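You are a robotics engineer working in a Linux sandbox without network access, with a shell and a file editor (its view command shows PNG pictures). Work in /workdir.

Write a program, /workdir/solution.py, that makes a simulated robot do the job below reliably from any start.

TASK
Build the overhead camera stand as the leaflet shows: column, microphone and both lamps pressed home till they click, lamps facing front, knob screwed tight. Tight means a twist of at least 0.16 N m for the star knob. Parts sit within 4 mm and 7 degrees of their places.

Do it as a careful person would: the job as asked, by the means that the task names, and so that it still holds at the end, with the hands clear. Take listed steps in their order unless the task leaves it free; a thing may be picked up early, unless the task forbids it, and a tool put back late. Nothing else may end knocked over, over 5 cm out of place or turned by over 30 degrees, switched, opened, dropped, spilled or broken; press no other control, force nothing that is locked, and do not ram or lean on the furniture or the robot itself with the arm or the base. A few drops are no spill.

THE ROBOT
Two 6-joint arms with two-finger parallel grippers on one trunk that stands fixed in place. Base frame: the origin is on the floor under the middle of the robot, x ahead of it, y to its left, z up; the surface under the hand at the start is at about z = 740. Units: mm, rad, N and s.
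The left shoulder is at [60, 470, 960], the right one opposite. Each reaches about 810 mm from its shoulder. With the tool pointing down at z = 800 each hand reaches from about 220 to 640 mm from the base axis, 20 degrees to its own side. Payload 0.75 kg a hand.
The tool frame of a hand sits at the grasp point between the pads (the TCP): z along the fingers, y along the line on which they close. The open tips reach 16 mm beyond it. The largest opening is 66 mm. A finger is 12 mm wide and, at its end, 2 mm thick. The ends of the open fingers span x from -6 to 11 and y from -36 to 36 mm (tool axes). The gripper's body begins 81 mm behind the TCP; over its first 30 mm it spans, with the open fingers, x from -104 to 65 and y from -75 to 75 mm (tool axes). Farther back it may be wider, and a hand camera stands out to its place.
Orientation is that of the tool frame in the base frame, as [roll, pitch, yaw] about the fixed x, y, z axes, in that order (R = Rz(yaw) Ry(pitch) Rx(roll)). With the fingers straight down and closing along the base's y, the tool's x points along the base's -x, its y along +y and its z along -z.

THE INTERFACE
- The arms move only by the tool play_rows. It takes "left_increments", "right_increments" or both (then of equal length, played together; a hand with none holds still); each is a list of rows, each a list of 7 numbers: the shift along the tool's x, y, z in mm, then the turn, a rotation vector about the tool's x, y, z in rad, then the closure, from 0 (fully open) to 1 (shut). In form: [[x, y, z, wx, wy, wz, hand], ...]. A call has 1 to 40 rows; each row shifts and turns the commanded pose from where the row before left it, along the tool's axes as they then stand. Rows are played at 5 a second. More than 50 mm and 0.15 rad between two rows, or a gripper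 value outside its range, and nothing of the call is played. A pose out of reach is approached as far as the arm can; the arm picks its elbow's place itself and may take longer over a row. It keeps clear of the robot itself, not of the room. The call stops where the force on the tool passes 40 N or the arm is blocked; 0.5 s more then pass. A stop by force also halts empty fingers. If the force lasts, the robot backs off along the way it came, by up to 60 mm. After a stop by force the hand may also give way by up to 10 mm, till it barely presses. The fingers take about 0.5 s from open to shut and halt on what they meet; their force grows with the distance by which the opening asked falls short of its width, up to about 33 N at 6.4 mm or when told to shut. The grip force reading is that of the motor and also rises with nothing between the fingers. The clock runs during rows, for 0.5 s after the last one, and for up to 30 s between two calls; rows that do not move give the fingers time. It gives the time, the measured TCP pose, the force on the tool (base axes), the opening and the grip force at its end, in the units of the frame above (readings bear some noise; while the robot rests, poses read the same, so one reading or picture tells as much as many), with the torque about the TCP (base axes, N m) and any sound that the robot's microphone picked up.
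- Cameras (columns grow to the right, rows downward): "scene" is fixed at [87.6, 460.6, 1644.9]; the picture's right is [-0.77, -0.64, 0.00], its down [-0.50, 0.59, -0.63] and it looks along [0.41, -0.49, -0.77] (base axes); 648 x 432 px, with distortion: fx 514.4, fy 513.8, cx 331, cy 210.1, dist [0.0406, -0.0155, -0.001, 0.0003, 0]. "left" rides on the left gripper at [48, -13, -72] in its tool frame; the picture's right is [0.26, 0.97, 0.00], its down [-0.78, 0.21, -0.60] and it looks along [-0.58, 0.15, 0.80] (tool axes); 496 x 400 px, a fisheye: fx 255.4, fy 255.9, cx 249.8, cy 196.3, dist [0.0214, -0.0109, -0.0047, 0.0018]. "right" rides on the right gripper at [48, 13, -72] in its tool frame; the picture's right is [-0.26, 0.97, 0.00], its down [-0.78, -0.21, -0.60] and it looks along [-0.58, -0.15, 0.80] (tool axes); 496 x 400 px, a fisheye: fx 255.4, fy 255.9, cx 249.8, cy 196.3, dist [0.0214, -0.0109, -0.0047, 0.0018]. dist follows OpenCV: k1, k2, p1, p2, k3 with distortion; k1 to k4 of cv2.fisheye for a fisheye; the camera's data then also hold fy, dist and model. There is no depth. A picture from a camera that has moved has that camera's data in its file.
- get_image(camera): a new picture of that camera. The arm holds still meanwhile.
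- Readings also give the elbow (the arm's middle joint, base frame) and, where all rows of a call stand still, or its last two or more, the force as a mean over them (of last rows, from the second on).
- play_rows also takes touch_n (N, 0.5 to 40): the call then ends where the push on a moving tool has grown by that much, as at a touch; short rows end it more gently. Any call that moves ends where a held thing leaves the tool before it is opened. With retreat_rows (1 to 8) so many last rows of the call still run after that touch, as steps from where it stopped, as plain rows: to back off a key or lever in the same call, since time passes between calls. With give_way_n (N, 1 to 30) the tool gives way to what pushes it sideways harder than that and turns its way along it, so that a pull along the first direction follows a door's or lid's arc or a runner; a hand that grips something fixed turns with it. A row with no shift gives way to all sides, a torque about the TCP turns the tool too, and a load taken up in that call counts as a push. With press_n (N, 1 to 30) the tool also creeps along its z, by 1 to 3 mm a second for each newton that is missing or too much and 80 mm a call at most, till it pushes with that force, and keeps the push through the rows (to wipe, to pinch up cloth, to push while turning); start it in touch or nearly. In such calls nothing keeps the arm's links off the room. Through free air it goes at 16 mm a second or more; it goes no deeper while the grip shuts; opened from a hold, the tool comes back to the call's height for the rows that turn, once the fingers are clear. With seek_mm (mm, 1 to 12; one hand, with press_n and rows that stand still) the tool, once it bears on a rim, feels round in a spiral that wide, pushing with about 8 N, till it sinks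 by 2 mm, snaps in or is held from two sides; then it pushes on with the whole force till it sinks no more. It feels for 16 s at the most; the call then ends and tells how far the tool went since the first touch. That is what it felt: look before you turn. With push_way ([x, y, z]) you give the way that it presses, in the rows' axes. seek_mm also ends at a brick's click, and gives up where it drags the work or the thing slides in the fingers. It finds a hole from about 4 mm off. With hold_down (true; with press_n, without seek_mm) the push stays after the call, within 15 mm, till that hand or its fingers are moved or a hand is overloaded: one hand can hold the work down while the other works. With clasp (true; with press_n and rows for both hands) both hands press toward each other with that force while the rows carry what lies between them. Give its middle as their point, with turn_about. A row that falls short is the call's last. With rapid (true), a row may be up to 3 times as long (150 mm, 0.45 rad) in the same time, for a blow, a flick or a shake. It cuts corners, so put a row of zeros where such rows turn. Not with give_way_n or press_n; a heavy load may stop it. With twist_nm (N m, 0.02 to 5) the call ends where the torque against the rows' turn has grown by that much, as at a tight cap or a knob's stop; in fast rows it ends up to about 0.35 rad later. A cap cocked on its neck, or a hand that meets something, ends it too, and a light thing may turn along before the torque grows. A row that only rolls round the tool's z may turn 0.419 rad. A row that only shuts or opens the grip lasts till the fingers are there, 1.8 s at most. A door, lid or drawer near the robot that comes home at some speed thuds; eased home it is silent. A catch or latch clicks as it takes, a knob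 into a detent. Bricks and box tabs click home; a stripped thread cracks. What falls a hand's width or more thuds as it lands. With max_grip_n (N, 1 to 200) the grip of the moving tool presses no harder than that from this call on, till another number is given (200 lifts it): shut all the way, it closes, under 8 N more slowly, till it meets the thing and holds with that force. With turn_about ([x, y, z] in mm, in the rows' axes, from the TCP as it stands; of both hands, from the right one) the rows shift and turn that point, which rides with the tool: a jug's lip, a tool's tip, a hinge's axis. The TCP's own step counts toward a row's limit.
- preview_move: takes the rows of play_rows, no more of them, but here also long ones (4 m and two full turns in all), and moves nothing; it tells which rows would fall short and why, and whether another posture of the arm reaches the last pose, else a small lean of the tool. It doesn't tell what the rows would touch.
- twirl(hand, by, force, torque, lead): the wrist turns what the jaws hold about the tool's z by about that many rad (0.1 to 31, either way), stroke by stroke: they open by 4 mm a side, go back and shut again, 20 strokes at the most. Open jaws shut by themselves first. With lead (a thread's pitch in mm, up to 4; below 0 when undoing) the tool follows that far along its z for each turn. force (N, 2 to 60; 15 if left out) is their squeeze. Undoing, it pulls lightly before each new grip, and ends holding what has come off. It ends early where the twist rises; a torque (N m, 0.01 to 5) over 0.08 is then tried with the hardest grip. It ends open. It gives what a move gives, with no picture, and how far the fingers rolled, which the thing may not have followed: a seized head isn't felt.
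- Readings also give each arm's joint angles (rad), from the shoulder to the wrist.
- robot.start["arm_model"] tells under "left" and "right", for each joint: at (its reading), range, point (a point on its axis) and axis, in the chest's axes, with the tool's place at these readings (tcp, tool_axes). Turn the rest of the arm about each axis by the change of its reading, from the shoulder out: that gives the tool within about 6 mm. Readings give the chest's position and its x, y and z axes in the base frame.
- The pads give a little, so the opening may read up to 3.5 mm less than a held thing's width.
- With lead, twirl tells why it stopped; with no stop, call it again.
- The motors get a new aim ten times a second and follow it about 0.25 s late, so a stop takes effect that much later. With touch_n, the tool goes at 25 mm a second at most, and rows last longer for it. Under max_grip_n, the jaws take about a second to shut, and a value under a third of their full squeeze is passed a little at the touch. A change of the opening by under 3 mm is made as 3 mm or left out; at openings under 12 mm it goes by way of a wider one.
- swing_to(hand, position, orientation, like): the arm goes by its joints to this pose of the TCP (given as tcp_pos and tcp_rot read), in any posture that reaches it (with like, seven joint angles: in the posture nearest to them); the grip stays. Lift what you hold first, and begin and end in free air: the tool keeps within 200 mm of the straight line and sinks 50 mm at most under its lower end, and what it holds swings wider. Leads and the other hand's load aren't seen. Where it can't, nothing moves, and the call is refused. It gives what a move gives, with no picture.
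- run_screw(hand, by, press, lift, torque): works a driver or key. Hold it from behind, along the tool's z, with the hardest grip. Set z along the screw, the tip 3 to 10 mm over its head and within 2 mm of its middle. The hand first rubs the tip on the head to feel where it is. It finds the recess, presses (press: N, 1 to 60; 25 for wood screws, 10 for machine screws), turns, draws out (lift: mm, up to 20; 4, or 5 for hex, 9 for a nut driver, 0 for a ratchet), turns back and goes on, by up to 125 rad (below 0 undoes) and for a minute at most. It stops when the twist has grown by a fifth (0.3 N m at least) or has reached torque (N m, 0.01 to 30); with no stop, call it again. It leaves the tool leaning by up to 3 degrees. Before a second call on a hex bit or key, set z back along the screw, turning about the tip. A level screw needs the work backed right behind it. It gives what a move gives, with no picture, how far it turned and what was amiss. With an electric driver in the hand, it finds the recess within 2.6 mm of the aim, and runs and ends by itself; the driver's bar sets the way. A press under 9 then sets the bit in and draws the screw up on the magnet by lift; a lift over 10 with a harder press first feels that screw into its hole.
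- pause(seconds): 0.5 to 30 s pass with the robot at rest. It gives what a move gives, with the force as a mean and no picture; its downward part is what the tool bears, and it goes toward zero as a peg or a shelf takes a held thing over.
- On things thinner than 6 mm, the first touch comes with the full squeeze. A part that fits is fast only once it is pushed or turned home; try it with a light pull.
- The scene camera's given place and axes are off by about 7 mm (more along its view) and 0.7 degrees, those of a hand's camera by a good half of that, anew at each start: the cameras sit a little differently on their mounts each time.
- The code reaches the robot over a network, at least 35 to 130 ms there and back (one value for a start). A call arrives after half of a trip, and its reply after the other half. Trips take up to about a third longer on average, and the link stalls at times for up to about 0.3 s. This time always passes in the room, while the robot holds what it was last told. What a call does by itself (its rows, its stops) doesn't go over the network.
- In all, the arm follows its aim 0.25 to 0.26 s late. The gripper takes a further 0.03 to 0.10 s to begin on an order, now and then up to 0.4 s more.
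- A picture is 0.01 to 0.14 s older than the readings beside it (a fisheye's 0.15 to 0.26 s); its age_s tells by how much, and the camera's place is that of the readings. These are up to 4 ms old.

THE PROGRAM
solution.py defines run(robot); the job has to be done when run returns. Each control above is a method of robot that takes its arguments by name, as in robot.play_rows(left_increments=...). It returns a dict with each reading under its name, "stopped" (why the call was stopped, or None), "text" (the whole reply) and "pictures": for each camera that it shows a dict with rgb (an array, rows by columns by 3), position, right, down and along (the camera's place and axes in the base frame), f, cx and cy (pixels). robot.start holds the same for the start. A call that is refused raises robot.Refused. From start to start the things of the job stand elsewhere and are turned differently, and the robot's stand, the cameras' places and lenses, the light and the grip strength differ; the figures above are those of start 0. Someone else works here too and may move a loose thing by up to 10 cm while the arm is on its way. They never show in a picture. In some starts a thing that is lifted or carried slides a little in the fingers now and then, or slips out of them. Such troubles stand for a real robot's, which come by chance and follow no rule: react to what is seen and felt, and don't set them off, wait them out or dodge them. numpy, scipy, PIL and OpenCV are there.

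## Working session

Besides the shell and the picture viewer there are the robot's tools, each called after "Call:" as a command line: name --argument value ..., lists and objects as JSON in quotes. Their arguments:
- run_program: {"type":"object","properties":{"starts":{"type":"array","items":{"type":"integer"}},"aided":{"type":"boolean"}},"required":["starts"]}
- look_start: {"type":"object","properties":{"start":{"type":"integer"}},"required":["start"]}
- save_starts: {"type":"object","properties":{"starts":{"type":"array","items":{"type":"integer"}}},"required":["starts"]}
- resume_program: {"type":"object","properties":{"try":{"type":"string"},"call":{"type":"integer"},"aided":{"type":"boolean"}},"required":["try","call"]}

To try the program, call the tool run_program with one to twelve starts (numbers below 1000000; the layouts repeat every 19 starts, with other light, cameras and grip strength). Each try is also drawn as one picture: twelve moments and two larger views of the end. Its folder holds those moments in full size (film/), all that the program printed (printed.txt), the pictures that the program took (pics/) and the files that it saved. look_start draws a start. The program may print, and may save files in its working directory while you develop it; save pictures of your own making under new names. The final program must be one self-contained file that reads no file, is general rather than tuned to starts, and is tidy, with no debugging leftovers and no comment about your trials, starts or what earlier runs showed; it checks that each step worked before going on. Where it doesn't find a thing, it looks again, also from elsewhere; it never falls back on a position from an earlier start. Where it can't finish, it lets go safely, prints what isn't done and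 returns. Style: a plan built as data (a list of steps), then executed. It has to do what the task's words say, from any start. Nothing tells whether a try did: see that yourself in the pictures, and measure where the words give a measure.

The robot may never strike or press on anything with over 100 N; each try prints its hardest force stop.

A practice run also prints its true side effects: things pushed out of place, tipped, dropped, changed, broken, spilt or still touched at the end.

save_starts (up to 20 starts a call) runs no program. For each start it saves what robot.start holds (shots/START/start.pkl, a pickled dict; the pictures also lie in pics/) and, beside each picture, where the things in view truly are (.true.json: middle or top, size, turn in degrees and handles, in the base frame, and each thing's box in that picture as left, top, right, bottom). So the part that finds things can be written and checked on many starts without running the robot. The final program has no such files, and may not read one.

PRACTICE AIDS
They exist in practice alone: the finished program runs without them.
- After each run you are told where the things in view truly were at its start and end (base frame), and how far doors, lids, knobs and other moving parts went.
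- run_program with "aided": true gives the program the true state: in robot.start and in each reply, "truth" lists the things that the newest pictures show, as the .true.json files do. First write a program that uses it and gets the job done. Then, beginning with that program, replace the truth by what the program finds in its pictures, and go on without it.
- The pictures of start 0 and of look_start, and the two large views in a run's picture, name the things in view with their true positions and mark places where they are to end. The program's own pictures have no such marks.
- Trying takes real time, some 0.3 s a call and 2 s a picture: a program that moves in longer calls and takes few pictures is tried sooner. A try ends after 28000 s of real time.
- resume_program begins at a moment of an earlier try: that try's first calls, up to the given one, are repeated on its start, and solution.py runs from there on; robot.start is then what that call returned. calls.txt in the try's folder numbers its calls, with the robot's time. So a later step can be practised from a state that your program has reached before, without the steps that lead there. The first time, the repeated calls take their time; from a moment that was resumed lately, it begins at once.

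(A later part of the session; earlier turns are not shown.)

```bash
cd /workdir; cat src/i_job.py
```

```text
# ---------------------------------------------------------------- the job
class Seat:
    """A part's place on its carrier. Heights count from there: at `over` the part is clear of the carrier, at
    `entry` it meets the rim of the fit, at `rest` it bears before it is pressed or screwed, and from `fall`
    it may be let slide where the hand can't follow. Its play is in mm, degrees of tilt and degrees of turn."""

    def __init__(self, carrier, place, over, entry, rest=0.0, fall=0, play=(0.5, 1.0, 2.0)):
        self.carrier, self.place = carrier, np.array(place, float)
        self.over, self.entry, self.rest, self.falls = over, entry, rest, range(0, fall + 1, 6)
        self.inside = max(entry - 4.5, (entry + rest) / 2)
        self.play = spread(play[0], 0.7, *play[1:])

    def on(self, carrier, height=0.0, aside=(0, 0)):
        return carrier.T @ pose(self.place + (*aside, height))

    def miss(self, carrier, part):
        return carry(inv(self.on(carrier)), part.T[:3, 3])


def skew(carrier, part):
    """By how many degrees a part is turned from the way in which it belongs on its carrier."""
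    if not HABITS[part.kind][0]:
        return tilt_of(inv(carrier.T) @ part.T)
    return min(apart(carrier.T @ twin, part.T)[1] for twin in twins(part.kind))


SEATS = {
    'battery': Seat('base', (48.1, -45, 18), 18, 18, play=(0.6, 1.0, 1.5)),
    'column': Seat('base', (0, 20, 18), 34, 34, 1.0, play=(0.2, 0.3, 0.4)),
    'short spacer': Seat('column', (0, 0, 34), 126, 112, fall=42),
    'lamp bar': Seat('column', (0, 0, 56), 104, 90, fall=24, play=(0.5, 1.8, 2.2)),
    'left lamp': Seat('lamp bar', (-78, 0, 12), 8, 8, 1.5),
    'right lamp': Seat('lamp bar', (78, 0, 12), 8, 8, 1.5),
    'long spacer': Seat('column', (0, 0, 82), 78, 64, fall=12),
    'boom': Seat('column', (0, 0, 122), 38, 24, play=(0.5, 1.8, 2.2)),
    'knob': Seat('column', (0, 0, 148), 12, 12, 7.6, play=(0.5, 0.7, 20)),
    'counterweight': Seat('boom', (0, 60, 12), 18, 18),
    'microphone': Seat('boom', (0, -55, 12), 8, 8, 1.5),
    'camera': Seat('boom', (0, -112, 4), 23, 12, play=(0.7, 1.0, 1.5)),
}

# For each kind that clicks home: the height at which the fingertips press it, and their opening.
PRESSES = {'column': (146, 11.0), 'lamp': (36, 0.0), 'microphone': (45, 6.0)}
ASIDES = (0, 0), (0, 0), (2.5, 0), (-2.5, 0), (0, 2.5), (0, -2.5), (3, 3), (-3, -3), (3, -3), (-3, 3)
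TIGHT, PITCH, STROKE = 0.25, 1.25, 2.1

PLAN = [
    ('find', 'base'),
    ('site', 'base'),
    ('fit', 'battery'),
    ('fit', 'column'),
    ('press', 'column'),
    ('fit', 'short spacer'),
    ('fit', 'lamp bar'),
    ('fit', 'left lamp'),
    ('press', 'left lamp'),
    ('fit', 'right lamp'),
    ('press', 'right lamp'),
    ('fit', 'long spacer'),
    ('fit', 'boom'),
    ('fit', 'knob'),
    ('tighten', 'knob'),
    ('fit', 'counterweight'),
    ('fit', 'microphone'),
    ('press', 'microphone'),
    ('fit', 'camera'),
]


class Job(Bench):

    def execute(self, plan):
        """Do the steps in their order, each with a few tries. Gives those that are left undone."""
        for done, (action, name) in enumerate(plan):
            for _ in range(5):
                if self.attempt(getattr(self, 'do_' + action), self.parts[name]):
                    break
                self.attempt(self.recover)
            else:
                return plan[done:]
        return []

    def attempt(self, action, *arguments):
        try:
            action(*arguments)
        except (Trouble, ValueError) as trouble:
            print('Trouble:', trouble)
            return False
        return True

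    def do_find(self, _):
        self.survey()

    def stand_cost(self, poses):
        """How badly the base would stand at some poses: the knob needs an upright hand, and the parts need room."""
        def placed(points):
            return np.asarray(points) @ poses[:, :3, :3].transpose(0, 2, 1) + poses[:, None, :3, 3]

        socket, skin = placed([SEATS['column'].place])[:, 0, :2], self.base.shape.skin
        near, far = np.sort([np.linalg.norm(socket - arm.shoulder[:2], axis=1) for arm in self.arms], axis=0)
        rim = placed(skin[(skin[:, 2] == 16) & (np.abs(skin[:, :2]) > [79, 69]).any(1)])
        room = np.min([shape.distance(carry(inv(T), rim.reshape(-1, 3))).reshape(len(poses), -1).min(1)
                       for shape, T in self.bodies(self.base)], axis=0)
        edge = rim[..., 0].min(1) - self.boards['right'].T[0, 3] + TABLE_EDGE
        faults = np.array([(near - 532) / 12, (far - 590) / 45, (28 - room) / 12, (22 - edge) / 8])
        return (np.maximum(faults, 0) ** 2).sum(0) + 50 * (room < 4)

    def better_site(self):
        """The nudge that would bring the base to a better place, or None."""
        here = self.base.T
        askew = np.radians(wrap(-90 - yaw_of(here)))
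        ways = np.array(list(product(range(24, -241, -12), range(-120, 121, 12), [0], [0], [0], (0, askew / 2, askew))))
        costs = self.stand_cost(np.array([nudged(here, way) for way in ways]))
        costs += np.linalg.norm(ways * [1, 2.5, 0, 0, 0, 150], axis=1) / 250
        now = self.stand_cost(here[None])[0]
        for i in np.argsort(costs):
            if costs[i] > now - 0.6:
                return None
            if self.stand_cost(np.array([nudged(here, ways[i] * n / 8) for n in range(1, 8)])).max() < now + 25:
                return ways[i]

    def plan_drag(self):
        base, way, options = self.base, self.better_site(), []
        for arm, hold in product(self.arms, holds('base', base.T) if way is not None else []):
            T = base.T @ hold.tool
            weak = 4 * (abs(T[:3, 1] @ unit(way[:3])) < 0.7) + 3 * (hold.cost > 0.3)
            goal = nudged(base.T, way / max(1, norm(way[:3]) / (40 if weak else 80), abs(way[5]) / 0.25))
            cost = strain(arm, T, backed(T, STAND_OFF), goal @ hold.tool)
            if np.isfinite(cost):
                extra, opening = self.rate_pick(arm, base, base.T, hold, self.bodies())
                cost += extra + weak + 0.1 * np.abs(arm.solve(T) - arm.joints).sum()
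                options.append(SimpleNamespace(cost=cost, arm=arm, lying=base.T, hold=hold, opening=opening, seat=goal))
        return min((o for o in options if np.isfinite(o.cost)), key=lambda o: o.cost, default=None)

    def do_site(self, base):
        """Draw the base to where both arms can work on it."""
        for _ in range(6):
            if self.better_site() is None:
                return
            move = self.take(base, self.plan_drag)
            arm = move.arm
            local = inv(arm.T) @ base.T
            goal = move.seat @ inv(local)
            push = arm.give(12 * unit(gap(goal, arm.T)[:3]))
            for _ in range(3):
                if not arm.glide(goal, free=False, push=push) or apart(goal, arm.T)[0] < 5:
                    break
                push = push + 0.6 * (arm.solve(goal) - arm.joints)
            moved = arm.T @ local
            self.put(base, flat(*moved[:2, 3], TABLE, yaw_of(moved)), spread(5, 0.3, 0.1, 4))
            self.let_go(arm)
            if base not in self.look(arm, base).fits:
                self.search(base)

    def do_fit(self, part):
        """Take a part, if need be by way of a rest on the table, and put it in its seat."""
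        seat = SEATS[part.name]
        carrier = self.parts[seat.carrier]

        def threaded():
            miss = seat.miss(carrier, part)
            return norm(miss[:2]) < 6 and -5 < miss[2] < seat.over + 5 and skew(carrier, part) < 15

        def plan():
            seats = [seat.on(carrier) @ twin for twin in twins(part.kind)]
            if threaded():
                seats = [min(seats, key=lambda T: apart(T, part.T)[1])]
            move = self.plan_move(part, part.T, seats, seat.over + 12, seat.falls)
            return move or self.plan_detour(part, seats, seat.over + 12, seat.falls)

        for arm in self.arms:
            arm.heard = ''
        for _ in range(4):
            if part.seated:
                return
            move = self.take(part, plan)
            arm = move.arm
            if not threaded():
                arm.glide(raised(arm.T, LIFT), step=8, free=False)
            self.look(arm, part)
            if apart(move.seat, seat.on(carrier))[0] > 30:
                self.set_down(arm, move.seat)
                continue
            twin = min(twins(part.kind), key=lambda twin: apart(carrier.T @ twin, move.seat)[1])
            Fitting(self, arm, seat, twin).run(threaded())
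            top = max(seat.miss(carrier, part)[2], seat.rest) + 4
            self.let_go(arm)
            self.confirm(part, arm, np.arange(seat.rest, top, 5))
        raise Trouble(f'the {part.name} could not be fitted')

    def confirm(self, part, arm, heights):
        """See that a part is in its seat, at the first of some heights; if not, see where it is."""
        seat = SEATS[part.name]
        carrier = self.parts[seat.carrier]
        loose = np.maximum(seat.play, spread(1.2, 2.2, 1.2, 2))
        self.put(part, seat.on(carrier, heights[0]), loose, carrier)
        part.home, views = None, [self.look(arm, carrier)]
        for _ in range(3):
            guesses = [seat.on(carrier, height) for height in heights]
            if self.choose(part, views, guesses, 0.25 if part.kind in ('column', 'knob') else 0.42, carrier, loose):
                miss = seat.miss(carrier, part)
                if norm(miss[:2]) < 4 and abs(miss[2] - heights[0]) < 4.5 and skew(carrier, part) < 7:
                    part.home, part.play = pose(seat.place + heights[0] * EZ), seat.play
                    if part.kind not in ('lamp bar', 'boom'):
                        self.put(part, carrier.T @ part.home, part.play, carrier)
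                    return
                if len(views) > 1:
                    raise Trouble(f'the {part.name} is not down in its seat')
            views += self.look_at(part.middle, 190, carrier, unlike=[view.T for view in views])
        self.search(part)
        raise Trouble(f'the {part.name} has left its seat')

    def reach_over(self, part, point, height, leans, opening):
        """Bring a point of a hand above a part, look, and give the arm and the tool's pose in the part's axes."""
        for choice in leans:
            turns = [facing(heading, lean) for heading in range(-180, 180, 10) for lean in choice]
            poses = np.array([pose(carry(part.T, height * EZ) - R @ point, R) for R in turns])
            arm, T = self.best_pose(poses, opening, self.arms, self.bodies(part), 28)
            if arm:
                break
        else:
            raise Trouble(f'the {part.name} is out of reach')
        hold = inv(part.T) @ T
        self.travel(arm, raised(T, 28))
        self.widen(arm)
        if self.look(arm, part).belied:
            self.search(self.base)
            raise Trouble('the stand has moved')
        arm.grip(opening)
        return arm, hold

    def clicked(self):
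        return any(sound in arm.heard for arm in self.arms for sound in ('snap', 'click'))

    def do_press(self, part):
        """Push a part home with the fingertips until it clicks."""
        if not part.seated:
            self.do_fit(part)
        top, opening = PRESSES[part.kind]
        for _ in range(3):
            if self.clicked():
                return
            arm, hold = self.reach_over(part, TIP, top, [range(0, 41, 5)], opening)
            arm.settle(raised(part.T @ hold, 6), 1.5, TIP, step=6)
            touch = arm.solve(part.T @ hold)
            give = arm.give(-EZ)
            for forces in ((0, 0, 0, 4, 8, 12), (15, 18, 21), (24, 27, 29), (32, 35, 38, 41)):
                if not arm.follow([touch + give * force for force in forces], free=False) or self.clicked():
                    break
            arm.relax()
            arm.shift(raised(arm.T, 28))
            self.widen(arm)
            self.confirm(part, arm, [0.0])
        if not self.clicked():
            print(f'The {part.name} is down in its seat, but no click was heard.')

    def do_tighten(self, knob):
        """Spin the knob down with a light grip, then twist it tight; a second twist must not move it on."""
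        if not knob.seated:
            self.do_fit(knob)
        seat, spin = SEATS['knob'], True
        for _ in range(8):
            arm, hold = self.reach_over(knob, PAD * EZ, 20, np.arange(0, 16, 3)[:, None], 46.0)
            arm.settle(knob.T @ hold, 1.5, step=6)
            tight = False
            if spin:
                spin = not self.spin(arm)
            else:
                reply = arm.call('twirl', hand=arm.side, by=3.0, force=20.0, torque=TIGHT, lead=PITCH)
                arm.read(reply)
                arm.lose_aim()
                tips = carry(inv(seat.on(knob.parent)), carry(arm.T, TIP))[2]
                tight = 'twist' in arm.stopped and tips > 2
                spin = 'twist' not in arm.stopped
            arm.shift(raised(arm.T, 28))
            self.widen(arm)
            knob.home, knob.play = pose(seat.place + 2 * EZ), spread(0.5, 2.5, 0.5, 20)
            self.put(knob, knob.parent.T @ knob.home, knob.play, knob.parent)
            self.look(arm, knob, self.parts['boom'])
            if tight:
                return self.confirm(knob, arm, [0.0, 5.0])
        raise Trouble('the knob does not come tight')

    def spin(self, arm):
        """Turn what is between the fingers by some strokes. Tells whether it has begun to bind."""
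        opening, bound = arm.opening, False
        arm.relax()
        for _ in range(5):
            arm.roll(-STROKE, 0.4)
            arm.grip(0.0, max_grip_n=10.0)
            bound = not arm.roll(STROKE, 0.3, twist_nm=0.1)
            arm.grip(opening, max_grip_n=200.0)
            if bound:
                break
        return bound

    def clear_off(self):
        for arm in self.arms:
            self.attempt(self.park, arm)


class Fitting:
    """The way of one held part into its seat."""

    def __init__(self, bench, arm, seat, twin):
        self.bench, self.arm, self.seat, self.twin = bench, arm, seat, twin
        self.part, self.carrier = arm.load, bench.parts[seat.carrier]

    def tool(self, height, aside=(0, 0)):
        return self.seat.on(self.carrier, height, aside) @ self.twin @ inv(self.part.local)

    @property
    def miss(self):
        return self.seat.miss(self.carrier, self.part)

    def look(self):
        return self.bench.look(self.arm, self.part, self.carrier)

    def run(self, threaded):
        arm, seat = self.arm, self.seat
        if not threaded:
            self.come_over()
        for tries, aside in enumerate(ASIDES):
            if self.miss[2] > seat.inside:
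                if self.miss[2] < seat.entry + 3 and not self.rise():
                    return
                self.line_up(aside)
                arm.glide(self.tool(seat.entry + 3, aside), self.tool(max(seat.entry - 8, seat.rest - 3), aside),
                          step=3, free=False)
            depth = self.depth()
            self.sink(depth)
            self.look()
            if self.miss[2] < seat.inside and (self.miss[2] < depth + 5 or tries > 1):
                return
        arm.shift(raised(arm.T, seat.over + 12 - self.miss[2]))
        raise Trouble(f'the {self.part.name} would not go in')

    def come_over(self):
        for _ in range(3):
            self.bench.travel(self.arm, self.tool(self.seat.over + 12))
            if not self.look().belied:
                return
            self.bench.search(self.bench.base)
        raise Trouble('the stand is not where it is looked for')

    def rise(self):
        """Lift the part off the rim. Tells whether it comes, as it doesn't once a thread has it."""
        height = self.miss[2]
        self.arm.glide(raised(self.arm.T, 7), step=4, free=False)
        return self.seat.rest < 5 or self.miss[2] > height + 2.5

    def line_up(self, aside):
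        for _ in range(3):
            self.arm.glide(self.tool(self.seat.entry + 5, aside), step=6)
            self.look()
            if norm(self.miss[:2] - aside) < 2.5 and apart(self.tool(0), self.arm.T)[1] < 2:
                break

    def depth(self):
        """The height down to which the hand can take the part."""
        bench, seat = self.bench, self.seat
        return seat.rest + bench.rate_release(self.arm, self.tool(0), self.arm.width, seat.falls,
                                              bench.bodies(self.part))[1]

    def sink(self, depth):
        """Lower the part along the line that it has found, and stir where it sticks."""
        arm, seat, stirs = self.arm, self.seat, 0
        stuck = self.miss[2] > seat.inside - 1
        for _ in range(12):
            height = self.miss[2]
            if height < min(depth + 2.5, seat.inside - 1) or stuck and stirs == 2:
                break
            if stuck:
                arm.stir(self.part.local[:3, 3], 1.6 + 0.5 * stirs, 5.0)
                stuck = self.miss[2] > height - 2.5
                stirs = stirs + 1 if stuck else 0
            else:
                goal = max(height - (10 if height > seat.entry - 12 else 30), depth - 2)
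                arm.glide(self.tool(goal, self.miss[:2]), step=6, free=False)
                stuck = self.miss[2] > goal + 5
        arm.relax()


def run(robot):
    job = Job(robot)
    undone = job.execute(PLAN)
    job.clear_off()
    print('Not done: ' + ', '.join(f'{action} the {name}' for action, name in undone) if undone else 'All is done.')
```

```bash
cd /workdir; cat src/a_geom.py src/b_shape.py
```

```text
from copy import copy
from functools import cached_property, lru_cache, partial
from itertools import product
from types import SimpleNamespace

import cv2
import numpy as np
from scipy.spatial.transform import Rotation

EX, EY, EZ = np.eye(3)


# ---------------------------------------------------------------- geometry
def unit(v):
    return v / np.maximum(np.linalg.norm(v, axis=-1, keepdims=True), 1e-9)


def norm(v):
    return float(np.linalg.norm(v))


def rot(w):
    return cv2.Rodrigues(np.array(w, float))[0]


def rotvec(R):
    return Rotation.from_matrix(R).as_rotvec()


def turn(axis, degrees):
    return rot(np.asarray(axis) * np.radians(degrees))


def pose(p=(0, 0, 0), R=None):
    T = np.eye(4)
    T[:3, 3] = p
    if R is not None:
        T[:3, :3] = R
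    return T


def flat(x, y, z, yaw=0.0):
    return pose((x, y, z), turn(EZ, yaw))


def inv(T):
    return pose(-T[:3, :3].T @ T[:3, 3], T[:3, :3].T)


def carry(T, points):
    return np.asarray(points, float) @ T[:3, :3].T + T[:3, 3]


def nudged(T, d):
    """T shifted by d[:3] and turned about its own origin by d[3:], both in the outer axes."""
    return pose(T[:3, 3] + d[:3], rot(d[3:6]) @ T[:3, :3])


def shifted(T, v):
    return pose(T[:3, 3] + v, T[:3, :3])


def gap(A, B):
    """The nudge that takes B to A."""
    return np.r_[A[:3, 3] - B[:3, 3], rotvec(A[:3, :3] @ B[:3, :3].T)]


def apart(A, B):
    d = gap(A, B)
    return norm(d[:3]), float(np.degrees(norm(d[3:])))


def lever(a):
    """Turns a nudge about one point into the same nudge about the point a further on."""
    M = np.eye(6)
    M[:3, 3:] = np.cross(np.eye(3), a).T
    return M


def spread(xy, z, tilt, yaw):
    """Standard deviations of a nudge, from mm and degrees."""
    return np.r_[xy, xy, z, np.radians([tilt, tilt, yaw])]


def yaw_of(T):
    return float(np.degrees(np.arctan2(T[1, 0], T[0, 0])))


def tilt_of(T):
    return float(np.degrees(np.arccos(np.clip(T[2, 2], -1, 1))))


def wrap(angle, period=360.0):
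    return (angle + period / 2) % period - period / 2


# ---------------------------------------------------------------- shapes
class Solid:
    """A box, an upright cylinder or a ball, given by its bounds, with at most one pocket."""

    def __init__(self, kind, lo, hi, paint=None, pocket=None):
        self.kind, self.paint, self.pocket = kind, paint, pocket
        self.lo, self.hi = np.array(lo, float), np.array(hi, float)
        self.mid, self.half = (self.lo + self.hi) / 2, (self.hi - self.lo) / 2

    def span(self, eye, rays):
        """Where the lines eye + t * rays enter and leave."""
        o = eye - self.mid
        d = np.where(np.abs(rays) < 1e-9, 1e-9, rays)
        t0, t1 = (-self.half - o) / d, (self.half - o) / d
        enter, leave = np.minimum(t0, t1).max(1), np.maximum(t0, t1).min(1)
        if self.kind != 'box':
            k = 3 if self.kind == 'ball' else 2
            a, b = (d[:, :k] ** 2).sum(1), d[:, :k] @ o[:k]
            disc = b * b - a * (o[:k] @ o[:k] - self.half[0] ** 2)
            root = np.sqrt(np.maximum(disc, 0))
            enter = np.maximum(enter, (-b - root) / a)
            leave = np.where(disc > 0, np.minimum(leave, (-b + root) / a), -np.inf)
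        return enter, leave

    def hit(self, eye, rays):
        """The first t at which each line is in the material, inf where it misses."""
        enter, leave = self.span(eye, rays)
        if self.pocket is not None:
            a, b = self.pocket.span(eye, rays)
            enter = np.where((a <= enter + 1e-6) & (b > enter), b, enter)
        return np.where((leave > enter + 1e-6) & (enter > 0), enter, np.inf)

    def skin(self, pitch):
        """Points spread over the surface."""
        grid = np.array(list(product(*[np.linspace(-1, 1, int(2 * h / pitch) + 2 + (self.kind != 'box'))
                                       for h in self.half])))
        grid = grid[np.abs(grid).max(1) > 0.99]
        k = {'box': 0, 'round': 2, 'ball': 3}[self.kind]
        if k:
            grid[:, :k] = unit(grid[:, :k]) * np.abs(grid[:, :k]).max(1, keepdims=True)
        return self.mid + grid * self.half

    def distance(self, points):
        d = np.abs(points - self.mid)
        if self.kind == 'ball':
            return np.linalg.norm(d, axis=1) - self.half[0]
        if self.kind == 'round':
            d = np.c_[np.hypot(d[:, 0], d[:, 1]) - self.half[0], d[:, 2] - self.half[2]]
        else:
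            d = d - self.half
        return np.linalg.norm(np.maximum(d, 0), axis=1) + np.minimum(d.max(1), 0)


class Shape:
    """Solids, and points along the lines that they show in a picture."""

    def __init__(self, pitch=2.0):
        self.pitch, self.solids, self.limbs, self.lines = pitch, [], [], []

    def _add(self, points, along, n1, n2, fillet, weight):
        n = len(points)
        cols = [np.broadcast_to(v, (n, 3)) for v in (points, along, n1, n2)]
        self.lines.append(np.c_[np.hstack(cols), np.tile([fillet, weight, len(self.lines)], (n, 1))])

    def line(self, a, b, n1=EZ, n2=EZ, fillet=0.0, weight=1.0):
        a, b = np.array(a, float), np.array(b, float)
        length = norm(b - a)
        trim = min(0.3 * length, 1.0 + fillet) / length
        s = np.linspace(trim, 1 - trim, max(2, int(length / self.pitch + 0.37)))[:, None]
        self._add(a + s * (b - a), unit(b - a), n1, n2, fillet, weight)

    def ring(self, x, y, z, r, up=1.0, out=1.0, fillet=0.0, weight=1.0):
        a = np.linspace(0, 2 * np.pi, max(12, int(6.28 * r / self.pitch)), endpoint=False)
        radial = np.c_[np.cos(a), np.sin(a), 0 * a]
        self._add(r * radial + [x, y, z], np.cross(EZ, radial), up * EZ,
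                  out * radial if out else up * EZ, fillet, weight)

    def frame(self, x, y, z, sx, sy, up=1.0, out=1.0, fillet=0.0, weight=1.0):
        c = np.array([x, y, z])
        for n, t, a, b in ((EX, EY, sx, sy), (EY, EX, sy, sx)):
            for s in (-1, 1):
                m = c + s * n * a / 2
                self.line(m - t * b / 2, m + t * b / 2, up * EZ, out * s * n if out else up * EZ, fillet, weight)

    def posts(self, x, y, sx, sy, z0, z1, out=1.0, fillet=0.0, weight=1.0):
        for i in (-1, 1):
            for j in (-1, 1):
                px, py = x + i * sx / 2, y + j * sy / 2
                self.line((px, py, z0), (px, py, z1), out * i * EX, out * j * EY, fillet, weight)

    def box(self, x, y, sx, sy, z0, z1, paint, fillet=0.0, hole=None, foot=0.5, weight=1.0):
        """hole is (sx, sy, floor, chamfer); foot is the weight of the lower edges."""
        self.frame(x, y, z1, sx, sy, 1, 1, fillet, weight)
        self.posts(x, y, sx, sy, z0, z1, 1, fillet, weight)
        if foot:
            self.frame(x, y, z0, sx, sy, -1, 1, fillet, foot)
        pocket = None
        if hole:
            hx, hy, floor, c = hole
            self.frame(x, y, z1, hx + 2 * c, hy + 2 * c, 1, -1, 0, 0.7 * weight)
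            self.frame(x, y, z1 - c, hx, hy, 1, -1, 0, 0.7 * weight)
            hx, hy = (hx + c) / 2, (hy + c) / 2
            pocket = Solid('box', (x - hx, y - hy, floor), (x + hx, y + hy, z1 + 1))
        self.solids.append(Solid('box', (x - sx / 2, y - sy / 2, z0), (x + sx / 2, y + sy / 2, z1), paint, pocket))

    def drum(self, x, y, r, z0, z1, paint, fillet=0.0, bore=None, top=1.0, foot=0.5, side=1.0):
        if top:
            self.ring(x, y, z1, r, 1, 1, fillet, top)
        if foot:
            self.ring(x, y, z0, r, -1, 1, fillet, foot)
        pocket = None
        if bore:
            self.ring(x, y, z1, bore, 1, -1)
            self.ring(x, y, z0, bore, -1, -1)
            pocket = Solid('round', (x - bore, y - bore, z0 - 1), (x + bore, y + bore, z1 + 1))
        self.solids.append(Solid('round', (x - r, y - r, z0), (x + r, y + r, z1), paint, pocket))
        if side:
            self.limbs.append((self.solids[-1], side))

    def star(self, lobes, tip, flute, point, z0, z1, paint, fillet):
        """A drum with lobes, from the radii of their tips and of the flutes between; point sharpens the tips."""
        self.drum(0, 0, flute, z0, z1, paint, top=0, foot=0, side=0)
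        for middle in np.pi / 2 + np.arange(lobes) * 2 * np.pi / lobes:
            phase = np.linspace(-np.pi, np.pi, 9)
            r = flute + (tip - flute) * np.cos(phase / 2) ** 2 - point * np.sin(phase) ** 2
            a = middle + phase / lobes
            edge = np.c_[r * np.cos(a), r * np.sin(a), 0 * a]
            along = unit(np.gradient(edge, axis=0))[1:]
            self._add(edge[1:] + z1 * EZ, along, EZ, np.cross(along, EZ), fillet, 1.0)
            self._add(edge[1:] + z0 * EZ, along, -EZ, np.cross(along, EZ), fillet, 1.0)
            self.drum(*edge[4, :2] * (1 - 4 / tip), 4, z0, z1, paint, top=0, foot=0, side=0)

    def ball(self, z, r, paint):
        self.solids.append(Solid('ball', (-r, -r, z - r), (r, r, z + r), paint))
        self.limbs.append((self.solids[-1], 1.0))

    def patch(self, lo, hi, paint):
        """A flat rectangle of another colour on a face."""
        lo, hi = np.array(lo, float), np.array(hi, float)
        a, b = np.eye(3)[hi > lo] * (hi - lo)
        normal = (hi == lo) * np.sign(lo)
        corners = [lo, lo + a, hi, lo + b]
        for i in range(4):
            self.line(corners[i - 1], corners[i], normal, normal)
        self.solids.append(Solid('box', lo - 0.1 * (hi == lo), hi + 0.1 * (hi == lo), paint))

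    @cached_property
    def bounds(self):
        return np.array([np.min([s.lo for s in self.solids], axis=0), np.max([s.hi for s in self.solids], axis=0)])

    @cached_property
    def corners(self):
        return np.array(list(product(*self.bounds.T)))

    @cached_property
    def size(self):
        return norm(self.bounds[1] - self.bounds[0])

    @cached_property
    def skin(self):
        return np.vstack([s.skin(9.0) for s in self.solids])

    @cached_property
    def packed(self):
        return np.vstack(self.lines)

    def core(self, count=40):
        """Points spread through the material, each with its paint."""
        solids = [s for s in self.solids if s.paint and s.half.min() > 3]
        shares = np.array([np.prod(np.sort(s.half)[1:]) for s in solids])
        rng, out = np.random.default_rng(0), []
        for s, share in zip(solids, shares / shares.sum()):
            points = s.mid + np.clip(rng.uniform(-1.3, 1.3, (400, 3)), -1, 1) * np.maximum(s.half - 2, 1)
            out += [(p, s.paint) for p in points[s.distance(points) < -0.9][:round(count * share)]]
        return out

    def outline(self, eye):
        """The lines that face the eye, in the shape's own axes: a row for each point, with its place,
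        its direction, the place of the unrounded edge, a weight and the line's number."""
        L = self.packed
        P, D, n1, n2, r = L[:, 0:3], L[:, 3:6], L[:, 6:9], L[:, 9:12], L[:, 12:13]
        axis = P - r * (n1 + n2)
        sight = unit(eye - axis)
        a, b = (sight * n1).sum(1), (sight * n2).sum(1)
        graze = unit(np.cross(D, sight))
        graze *= np.sign((graze * (n1 + n2)).sum(1, keepdims=True))
        crease = np.minimum(a, b) > 0.05
        seen = axis + r * np.where(crease[:, None], unit(n1 + n2), graze)
        weight = L[:, 13] * (np.maximum(a, b) > 0.08) * np.where(crease & (r[:, 0] > 0.9), 0.4, 1.0)
        out = [np.c_[seen, D, P, weight, L[:, 14]]]
        for k, (s, w) in enumerate(self.limbs):
            number, radius, v = len(self.lines) + 2 * k, s.half[0], eye - s.mid
            if s.kind == 'ball':
                c = min(radius / norm(v), 0.99)
                e1 = unit(np.cross(v, [0.31, 0.52, 0.8]))
                t = np.linspace(0, 2 * np.pi, 32, endpoint=False)[:, None]
                radial = np.cos(t) * e1 + np.sin(t) * np.cross(unit(v), e1)
                points = s.mid + radius * (c * unit(v) + np.sqrt(1 - c * c) * radial)
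                out.append(np.c_[points, np.cross(unit(v), radial), points, np.tile([w, number], (32, 1))])
                continue
            c = min(radius / max(norm(v[:2]), 1e-6), 1.0)
            z = np.linspace(-1, 1, max(2, int(2 * s.half[2] / self.pitch)))[:, None] * (s.half[2] - 1) * EZ
            for side in (0, 1):
                t = np.arctan2(v[1], v[0]) + (2 * side - 1) * np.arccos(c)
                points = s.mid + z + radius * np.array([np.cos(t), np.sin(t), 0])
                out.append(np.c_[points, np.tile(EZ, (len(z), 1)), points,
                                 np.tile([w * (c < 0.8), number + side], (len(z), 1))])
        return np.vstack(out)

    def hit(self, eye, rays):
        return np.array([s.hit(eye, rays) for s in self.solids])

    def distance(self, points):
        return np.min([s.distance(points) for s in self.solids], axis=0)
```

```bash
cd /workdir; cat src/c_arm.py src/e_parts.py
```

```text
# ---------------------------------------------------------------- arms
UPPER_ARM, FOREARM, WRIST_TO_TCP = np.array([59.55, 0, 300]), 300.0, 199.8
ELBOW_SET = np.arctan2(UPPER_ARM[0], UPPER_ARM[2])
JOINT_LOW = np.array([-2.9, -1.7, ELBOW_SET + 0.42, -2.9, 0.22, -2.95])
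JOINT_HIGH = np.array([2.9, 1.14, 2.75, 2.9, 2.08, 2.95])
JOINT_STIFFNESS = np.array([150.0, 220.0, 220.0, 80.0, 150.0, 80.0])
WIDEST = 66.0


class Trouble(Exception):
    """Something has not gone as it was meant to."""


def facing(heading, lean=0.0):
    """Tool axes with the fingers down, leant by some degrees toward a heading."""
    return turn(EZ, heading) @ turn(EY, -lean) @ np.diag([-1.0, 1.0, -1.0])


class Arm:
    """One arm. Its joints are read with constant errors, which the pictures bring to light."""

    def __init__(self, robot, side):
        self.robot, self.side = robot, side
        model = robot.start['arm_model'][side]
        self.shoulder = np.array(robot.start['chest position']) + model['point'][1]
        self.outward = np.sign(self.shoulder[1])
        self.offset, self.heard = np.zeros(6), ''
        self.read(robot.start)
        self.bracket = inv(self.chain(self.q)[0]) @ View(robot.start['pictures'][side]).T
        self.mount = self.bracket.copy()
        self.trim = np.zeros(6)
        self.lose_aim()
        self.opening, self.load, self.cast = WIDEST, None, None

    def chain(self, q):
        """The tool's pose, its Jacobian, and the places of elbow and wrist."""
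        waist = rot(EZ * q[0])
        fore = waist @ rot(EY * (q[1] + q[2]))
        rolled = fore @ rot(EZ * q[3])
        R = rolled @ rot(EY * q[4]) @ rot(EZ * q[5])
        elbow = self.shoulder + waist @ rot(EY * q[1]) @ UPPER_ARM
        wrist = elbow + FOREARM * fore[:, 2]
        p = wrist + WRIST_TO_TCP * R[:, 2]
        axes = np.array([EZ, waist[:, 1], waist[:, 1], fore[:, 2], rolled[:, 1], R[:, 2]])
        levers = p - np.array([self.shoulder, self.shoulder, elbow, wrist, wrist, wrist])
        return pose(p, R), np.vstack([np.cross(axes, levers).T, axes.T]), elbow, wrist

    def solve(self, T):
        """Joint angles for one tool pose or for many."""
        R = T[..., :3, :3]
        x, y, z = np.moveaxis(T[..., :3, 3] - WRIST_TO_TCP * R[..., 2] - self.shoulder, -1, 0)
        upper, far = norm(UPPER_ARM), np.sqrt(x * x + y * y + z * z)
        bend = np.arccos(np.clip((far ** 2 - upper ** 2 - FOREARM ** 2) / (2 * upper * FOREARM), -1, 1))
        rise = np.arctan2(np.hypot(x, y), z) - np.arctan2(FOREARM * np.sin(bend), upper + FOREARM * np.cos(bend))
        waist, pitch = np.arctan2(y, x), rise + bend
        c, s, cp, sp = np.cos(waist), np.sin(waist), np.cos(pitch), np.sin(pitch)
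        back = np.stack([c * cp, s * cp, -sp, -s, c, 0 * c, c * sp, s * sp, cp], -1)
        M = back.reshape(R.shape) @ R
        return np.stack([waist, rise - ELBOW_SET, bend + ELBOW_SET, np.arctan2(M[..., 1, 2], M[..., 0, 2]),
                         np.arccos(np.clip(M[..., 2, 2], -1, 1)), np.arctan2(M[..., 2, 1], -M[..., 2, 0])], -1)

    def room(self, q):
        """How far the joints are from their limits, in rad."""
        return np.minimum(q - self.offset - JOINT_LOW, JOINT_HIGH - q + self.offset).min(-1)

    @property
    def joints(self):
        return self.q + self.offset

    @property
    def T(self):
        return self.chain(self.joints)[0]

    def read(self, reply):
        """Take in the readings; those of the joints and of the tool's pose correct each other."""
        R = Rotation.from_euler('xyz', reply[self.side + '_tcp_rot']).as_matrix()
        self.angles = [float(angle) for angle in reply[self.side + '_joint angles']]
        q = np.delete(self.angles, 2) * np.where([1, 0, 0, 1, 0, 1], -self.outward, 1)
        T, J = self.chain(q)[:2]
        weighted = J.T / spread(0.15, 0.15, 0.035, 0.035) ** 2
        miss = gap(pose(reply[self.side + '_tcp_pos'], R), T)
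        self.q = q + np.linalg.solve(weighted @ J + np.eye(6) / 0.0005 ** 2, weighted @ miss)
        self.width = reply[self.side + '_grip_width']
        self.stopped = reply['stopped'] or ''

    def call(self, control, **arguments):
        try:
            reply = getattr(self.robot, control)(**arguments)
        except self.robot.Refused as refusal:
            raise Trouble(f'{control} was refused: {refusal}') from None
        self.heard += f" {reply.get('heard', '')}"
        return reply

    @property
    def empty(self):
        return self.width < 5 or 'left the tool' in self.stopped

    def lead(self, q, sense):
        """How far the motors' aim has to lie beyond joints that move one way (1) or the other (-1)."""
        out = UPPER_ARM[0] * np.cos(q[1]) + UPPER_ARM[2] * np.sin(q[1]) + FOREARM * np.sin(q[1] + q[2])
        sag = np.array([0, 9 - 0.0715 * out, -7, 0, 0, 0])
        friction = np.array([2.5, 2.5 + 0.035 * out, 6, 1.5, 2.6, 2])
        return self.trim + (sag + sense * friction) / 1000

    def play(self, rows, aim, rest=2, **options):
        """Play rows that bring the motors' aim to some joint angles. Tells whether they ran to their end."""
        closure = float(np.clip(1 - self.opening / WIDEST, 0, 1))
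        rows = [[*map(float, row), closure] for row in [*rows, *np.zeros((rest, 6))]]
        for i in range(0, len(rows), 40):
            self.read(self.call('play_rows', **{self.side + '_increments': rows[i:i + 40]}, **options))
            if self.stopped or self.load and self.empty:
                self.lose_aim()
                if self.load and self.empty:
                    raise Trouble(f'the {self.load.name} slipped out')
                return False
        self.aim = aim
        return True

    def command(self, aims, **options):
        """Take the motors' aim through these joint angles, a row or more for each."""
        rows, T = [], self.chain(self.aim)[0]
        for aim in aims:
            d = gap(self.chain(aim)[0], T)
            n = int(max(norm(d[:3]) / 48, norm(d[3:]) / 0.14)) + 1
            for _ in range(n):
                rows.append((d.reshape(2, 3) @ T[:3, :3]).ravel() / n)
                T = nudged(T, d / n)
        return self.play(rows, self.solve(T), **options)

    def roll(self, angle, step, **options):
        """Turn the last joint to an angle."""
        change = np.eye(6)[5] * (angle - self.aim[5])
        n = int(abs(change[5]) / step) + 1
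        return self.play([change / n] * n, self.aim + change, rest=1, **options)

    def lose_aim(self):
        """After a stop or a twirl the motors aim at about where the arm is."""
        self.aim, self.sense, self.synced = self.q.copy(), np.zeros(6), False

    def follow(self, path, free=True, push=0.0, **options):
        """Go through these joint angles, aiming beyond them by what friction holds back and a push takes."""
        here, aims = self.q, []
        for q in np.asarray(path) - self.offset:
            self.sense = np.clip(self.sense + (q - here) / 0.0006, -1, 1)
            aims.append(q + self.lead(q, self.sense) + push)
            here = q
        done = self.command(aims, **options)
        if done and free and self.synced:
            self.trim = np.clip(self.trim + (np.abs(self.sense) == 1) * (here - self.q) * 0.35, -0.03, 0.03)
        return done

    def straight(self, A, B, step):
        """Joint angles along the straight way from A to B, in steps that ease off at the end."""
        d = gap(B, A)
        n = int(1.3 * max(norm(d[:3]) / step, norm(d[3:]) / 0.1)) + 1
        shares = np.sin(np.arange(1, n + 1) * np.pi / 2 / n)
        return self.solve(np.array([nudged(A, s * d) for s in shares]))

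    def glide(self, *poses, step=10.0, **options):
        path = np.vstack([self.straight(A, B, step) for A, B in zip([self.T, *poses], poses)])
        if self.room(path).min() < min(-0.12, self.room(self.joints) - 0.02):
            raise Trouble('the way is out of reach')
        return self.follow(path, **options)

    def settle(self, T, within, point=(0, 0, 0), **options):
        """Glide to a pose, and again where a point of the tool has not come near enough."""
        for _ in range(3):
            if not self.glide(T, **options):
                raise Trouble(f'the {self.side} arm was stopped')
            miss = carry(T, point) - carry(self.T, point)
            if norm(miss * [1, 1, 0.7]) < within and apart(T, self.T)[1] < 1.2:
                break

    def shift(self, T):
        """Go straight toward a pose, as far as the joints allow."""
        low, high = JOINT_LOW + self.offset - 0.12, JOINT_HIGH + self.offset + 0.1
        return self.follow(np.clip(self.straight(self.T, T, 8), low, high), free=False)

    def give(self, force):
        """How far the joints' aim has to lead for the tool to push with some force."""
        return self.chain(self.joints)[1][:3].T @ force / 1000 / JOINT_STIFFNESS

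    def stir(self, point, radius, force):
        """Bear down on something while a point of the tool goes round in circles. The shoulder stays out of it."""
        T, J = self.chain(self.joints)[:2]
        weights = np.diag([1, 1, 1, 40, 40, 100.0])
        move = np.linalg.pinv(weights @ lever(carry(T, point) - T[:3, 3]) @ J * [1, 0, 1, 1, 1, 1]) @ weights
        count = 6 + int(2 * radius)
        angles = np.arange(2 * count + 1) * 2 * np.pi / count
        radii = radius * np.interp(angles / np.pi, [0, 0.7, 2, 3.7, 4], [0, 0.6, 0.8, 1, 0])
        circles = radii * [np.cos(angles), np.sin(angles), *np.zeros((3, len(angles))), 0.012 * np.sin(2.5 * angles)]
        push = self.give(-force * EZ)
        self.sense[1] = np.sign(push[1])
        return self.follow(self.joints + (move @ circles).T, free=False, push=push)

    def relax(self):
        """Stop pushing on whatever the hand touches."""
        self.sense = np.zeros(6)
        self.command([self.q + self.lead(self.q, 0)], rest=1)

    def grip(self, opening, **options):
        if opening != self.opening:
            self.opening = opening
            self.play([], self.aim, rest=3, **options)

    def resync(self):
        """In free air, give the motors an aim that is known."""
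        if not self.synced:
            self.sense = np.zeros(6)
            aim = self.q + self.lead(self.q, 0)
            T = self.chain(aim)[0]
            self.read(self.call('swing_to', hand=self.side, position=T[:3, 3].tolist(), like=self.angles,
                                orientation=Rotation.from_matrix(T[:3, :3]).as_euler('xyz').tolist()))
            self.aim, self.synced = aim, True

    def picture(self):
        view = View(self.call('get_image', camera=self.side)['pictures'][self.side])
        view.arm, view.q, view.opening, view.T = self, self.q, self.width, self.T @ self.mount
        return view

# ---------------------------------------------------------------- the kit
# Every part has z up from its foot and its front toward -y, as it sits in the finished stand.
TABLE, BOARD, TABLE_EDGE = 740.0, 18.0, 219.0


def kit_shapes():
    kit = {name: Shape() for name in ('base', 'battery', 'column', 'short spacer', 'long spacer', 'lamp bar',
                                      'lamp', 'boom', 'knob', 'counterweight', 'microphone', 'camera')}
    kit['board'] = Shape(3.0)
    kit['board'].box(0, 0, 250, 250, 0, BOARD, 'wood', foot=0.5)
    s = kit['base']
    s.box(0, 0, 160, 140, 0, 16, 'dark', fillet=3.8, foot=0.5)
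    s.box(0, 20, 39.8, 39.8, 16, 52, 'dark', hole=(20.7, 20.7, 18, 1.9))
    s.box(48.1, -45, 53.6, 31.7, 16, 36, 'dark', hole=(45.5, 23.6, 18, 1.8))
    kit['battery'].box(0, 0, 44, 22, 0, 75, 'teal', fillet=4)
    kit['column'].box(0, 0, 20, 20, 0, 146, 'metal')
    kit['column'].drum(0, 0, 3.6, 146, 160, 'metal', side=0.5, top=0.5, foot=0)
    kit['short spacer'].box(0, 0, 29.8, 29.8, 0, 22, 'orange', hole=(20.9, 20.9, -1, 1.4))
    kit['long spacer'].box(0, 0, 29.7, 29.7, 0, 40, 'dark', hole=(20.9, 20.9, -1, 1.4))
    s = kit['lamp bar']
    s.box(0, 0, 194, 36, 0, 12, 'metal')
    s.box(0, 0, 30.7, 30.7, 12, 26, 'metal', hole=(20.9, 20.9, -1, 1.4))
    for x in (-78, 78):
        s.box(x, 0, 8.9, 8.9, 12, 19.7, 'metal', weight=0.6)
    kit['lamp'].box(0, 0, 35.8, 28, 0, 36.2, 'dark', fillet=2)
    kit['lamp'].patch((-15.3, -14, 5.3), (15.3, -14, 32.5), 'light')
    s = kit['boom']
    s.box(0, -3.1, 36, 166, 0, 12, 'metal')
    s.box(0, 0, 30.7, 30.7, 12, 26, 'metal', hole=(20.9, 20.9, -1, 1.4))
    s.drum(0, 60, 4.9, 12, 28.6, 'metal')
    s.drum(0, -55, 3.9, 12, 20, 'metal')
    s.box(0, -112.1, 69.8, 52, 0, 15.7, 'dark', hole=(61.7, 43.8, 4, 1.4))
    s.ring(12, -112.1, 4, 12.9, 1, -1)
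    s = kit['knob']
    s.star(7, 18, 15.6, 0.2, 13.1, 27.1, 'red', fillet=2)
    s.drum(0, 0, 16.1, 0, 3.7, 'dark', top=0, foot=1.5, side=0)
    s.drum(0, 0, 8, 3.7, 13.1, 'dark', top=0, foot=0)
    kit['counterweight'].drum(0, 0, 17.9, 0, 24, 'yellow', bore=5.2)
    kit['microphone'].drum(0, 0, 7.7, 0, 26.3, 'dark', top=0)
    kit['microphone'].ball(34.3, 11.3, 'metal')
    s = kit['camera']
    s.box(0, 0, 60, 42, 0, 28, 'white', fillet=3)
    s.patch((-26.2, -15.9, 28), (14.2, 15.9, 28), None)
    s.drum(12, 0, 11, -11, 0, 'dark', top=0)
    for y in (-11.5, 0, 11.5):
        s.drum(21.8, y, 3.3, 27, 28.1, 'red' if y > 0 else None, foot=0, side=0)
    return kit


SHAPES = kit_shapes()

# For each kind: how many times it looks the same in a full turn (0 if round), and the ways
# in which it can lie, each as a turn from upright about its own x or y.
UPRIGHT, ON_BACK, ON_FRONT, ON_SIDE, OTHER_SIDE, INVERTED = (EX, 0), (EX, -90), (EX, 90), (EY, 90), (EY, -90), (EY, 180)
HABITS = {
    'board': (4, [UPRIGHT]),
    'base': (1, [UPRIGHT]),
    'boom': (1, [UPRIGHT, INVERTED, ON_SIDE, OTHER_SIDE]),
    'lamp bar': (2, [UPRIGHT, INVERTED, ON_BACK]),
    'camera': (1, [UPRIGHT, INVERTED, ON_BACK, ON_FRONT, ON_SIDE, OTHER_SIDE]),
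    'battery': (2, [UPRIGHT, ON_BACK, ON_SIDE]),
    'knob': (0, [UPRIGHT, INVERTED, ON_BACK]),
    'counterweight': (0, [UPRIGHT, ON_BACK, (EX, 40)]),
    'short spacer': (4, [UPRIGHT, ON_BACK]),
    'column': (4, [UPRIGHT, ON_BACK]),
    'lamp': (1, [UPRIGHT, ON_BACK, ON_FRONT]),
    'long spacer': (4, [UPRIGHT, ON_BACK]),
    'microphone': (0, [UPRIGHT, (EX, 85)]),
}

# The parts in the order in which they are looked for: kind, board, and the nest that the board has for it.
NESTS = {
    'boom': ('boom', 'right', (-80, 36, 26)),
    'lamp bar': ('lamp bar', 'left', (0, 5, 26)),
    'camera': ('camera', 'right', (60, -75, 18)),
    'column': ('column', 'left', (-70, 85, 4)),
    'left lamp': ('lamp', 'left', (-45, -75, 18)),
    'right lamp': ('lamp', 'left', (45, -75, 18)),
    'battery': ('battery', 'right', (70, 85, 4)),
    'knob': ('knob', 'right', (0, -5, 18)),
    'counterweight': ('counterweight', 'right', (0, 85, 18)),
    'short spacer': ('short spacer', 'left', (70, 85, 18)),
    'long spacer': ('long spacer', 'left', (0, 85, 18)),
    'microphone': ('microphone', 'right', (75, 5, 18)),
}

# Where a part is gripped, best first: the axes along which the fingers may close ('r' for any way across a
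# round part), its width there, and the middle of the grip.
GRIPS = {
    'base': [('xy', 39.6, (0, 20, 36)), ('y', 31.7, (48, -45, 31))],
    'battery': [('y', 22, (0, 0, 56)), ('x', 44, (0, 0, 56))],
    'column': [('xy', 20, (0, 0, 100)), ('xy', 20, (0, 0, 125))],
    'short spacer': [('xy', 29.6, (0, 0, 12)), ('xy', 29.6, (0, 0, 15))],
    'long spacer': [('xy', 29.6, (0, 0, 26)), ('xy', 29.6, (0, 0, 31))],
    'lamp bar': [('y', 36, (0, 0, 7)), ('x', 31, (0, 0, 22))],
    'boom': [('x', 36, (0, 0, 7)), ('y', 31, (0, 0, 22))],
    'lamp': [('x', 36, (0, 0, 22)), ('y', 28, (0, 0, 22))],
    'knob': [('r', 34.6, (0, 0, 20))],
    'counterweight': [('r', 35.8, (0, 0, 13)), ('r', 35.8, (0, 0, 16))],
    'microphone': [('r', 15.4, (0, 0, 12)), ('r', 22.4, (0, 0, 34.3))],
    'camera': [('y', 42, (0, 0, 23.5)), ('y', 42, (0, 0, 15))],
}
GROUND = ('board', 'base')
SIDED = ('lamp', 'camera')
REVERSIBLE = ('battery', 'short spacer', 'long spacer', 'counterweight')


def twins(kind):
    """The turns about its upright axis that leave a part looking the same."""
    fold = HABITS[kind][0] or 24
    return [flat(0, 0, 0, 360 * i / fold) for i in range(fold)]


def stances(kind):
    """The poses in which a part can lie on the plane z = 0, with its middle over the origin."""
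    shape, poses = SHAPES[kind], []
    for axis, degrees in HABITS[kind][1]:
        T = pose(R=turn(axis, degrees))
        foot = carry(T, shape.skin)[:, 2].min() if degrees else 0.0
        poses.append(shifted(T, -carry(T, shape.bounds.mean(0)) * [1, 1, 0] - foot * EZ))
    return poses


# ---------------------------------------------------------------- the gripper
PAD, TIP = np.array([3.0, 0, 9]), np.array([3.0, 0, 16])


@lru_cache(64)
def hand_points(opening, outward):
    """Points on the hand, in the tool's axes."""
    fingers = [(x, side * (opening / 2 + y), 16 - d) for d in (0, 4, 9, 15, 22, 30, 39, 49, 60, 71, 83, 95)
               for x in np.linspace(-2.5 - min(0.36 * d, 29.5), 8.5 + min(0.28 * d, 18.5), 3)
               for y in np.linspace(0, 2 + min(0.42 * d, 36), 3) for side in (-1, 1)]
    blocks = [((-32, -75, -100), (22, 75, -81), 9), ((-38, -35, -225), (30, 35, -100), 16),
              ((-104, -26, -140), (-35, 26, -93), 12), ((38, -13 * outward - 12, -92), (65, -13 * outward + 12, -66), 10)]
    return np.vstack([fingers, *[Solid('box', lo, hi).skin(pitch) for lo, hi, pitch in blocks]])


def finger_pieces(opening):
    """Corner points of the convex pieces that make up both fingers, in the tool's axes."""
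    heel = [(-32.5, 8.5, -68.5), (-12.4, 35.4, -68.5)]
    wedge = [(x, y, 16) for x in (-1.8, 7.9) for y in (0.1, 1.6)] + [(18.5, 24.8, -37), (15.9, 4.8, -28.8)]
    bulge = [(16.6 + 10 * np.cos(a), y, -49.4 + 10 * np.sin(a)) for a in np.arange(12) * np.pi / 6 for y in (7.8, 26.4)]
    carriage = list(product((-32, 20), (6, 45), (-66, -80)))
    return [(np.array(piece) + [0, opening / 2, 0]) * [1, side, 1]
            for piece in (wedge + heel, bulge + heel, bulge + carriage) for side in (-1, 1)]


def fingers_shape(opening, camera):
    """The outline of the fingers' pointed ends."""
    shape = Shape(1.5)
    for piece in finger_pieces(opening)[:2]:
        for a, b in rim(piece, camera):
            low, high = sorted((a, b), key=lambda p: p[2])
            if high[2] > 0:
                low = high + (low - high) * min(1.0, 42 / max(high[2] - low[2], 1))
                sight = unit(camera[:3, 3] - high)
                shape.line(low, high, sight, sight)
    return shape


def mask_fingers(view):
    tool = view.T @ inv(view.arm.mount)
    mask = np.zeros_like(view.free)
    share = np.linspace(0, 1, 8)[:, None]
    for piece in finger_pieces(view.opening):
        border = np.vstack([a + share * (b - a) for a, b in rim(piece, view.arm.mount)])
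        cv2.fillPoly(mask, [np.rint(view.pixels(carry(tool, border))).astype(np.int32)], 1)
    view.free[cv2.dilate(mask, disc(9)) > 0] = 0
```

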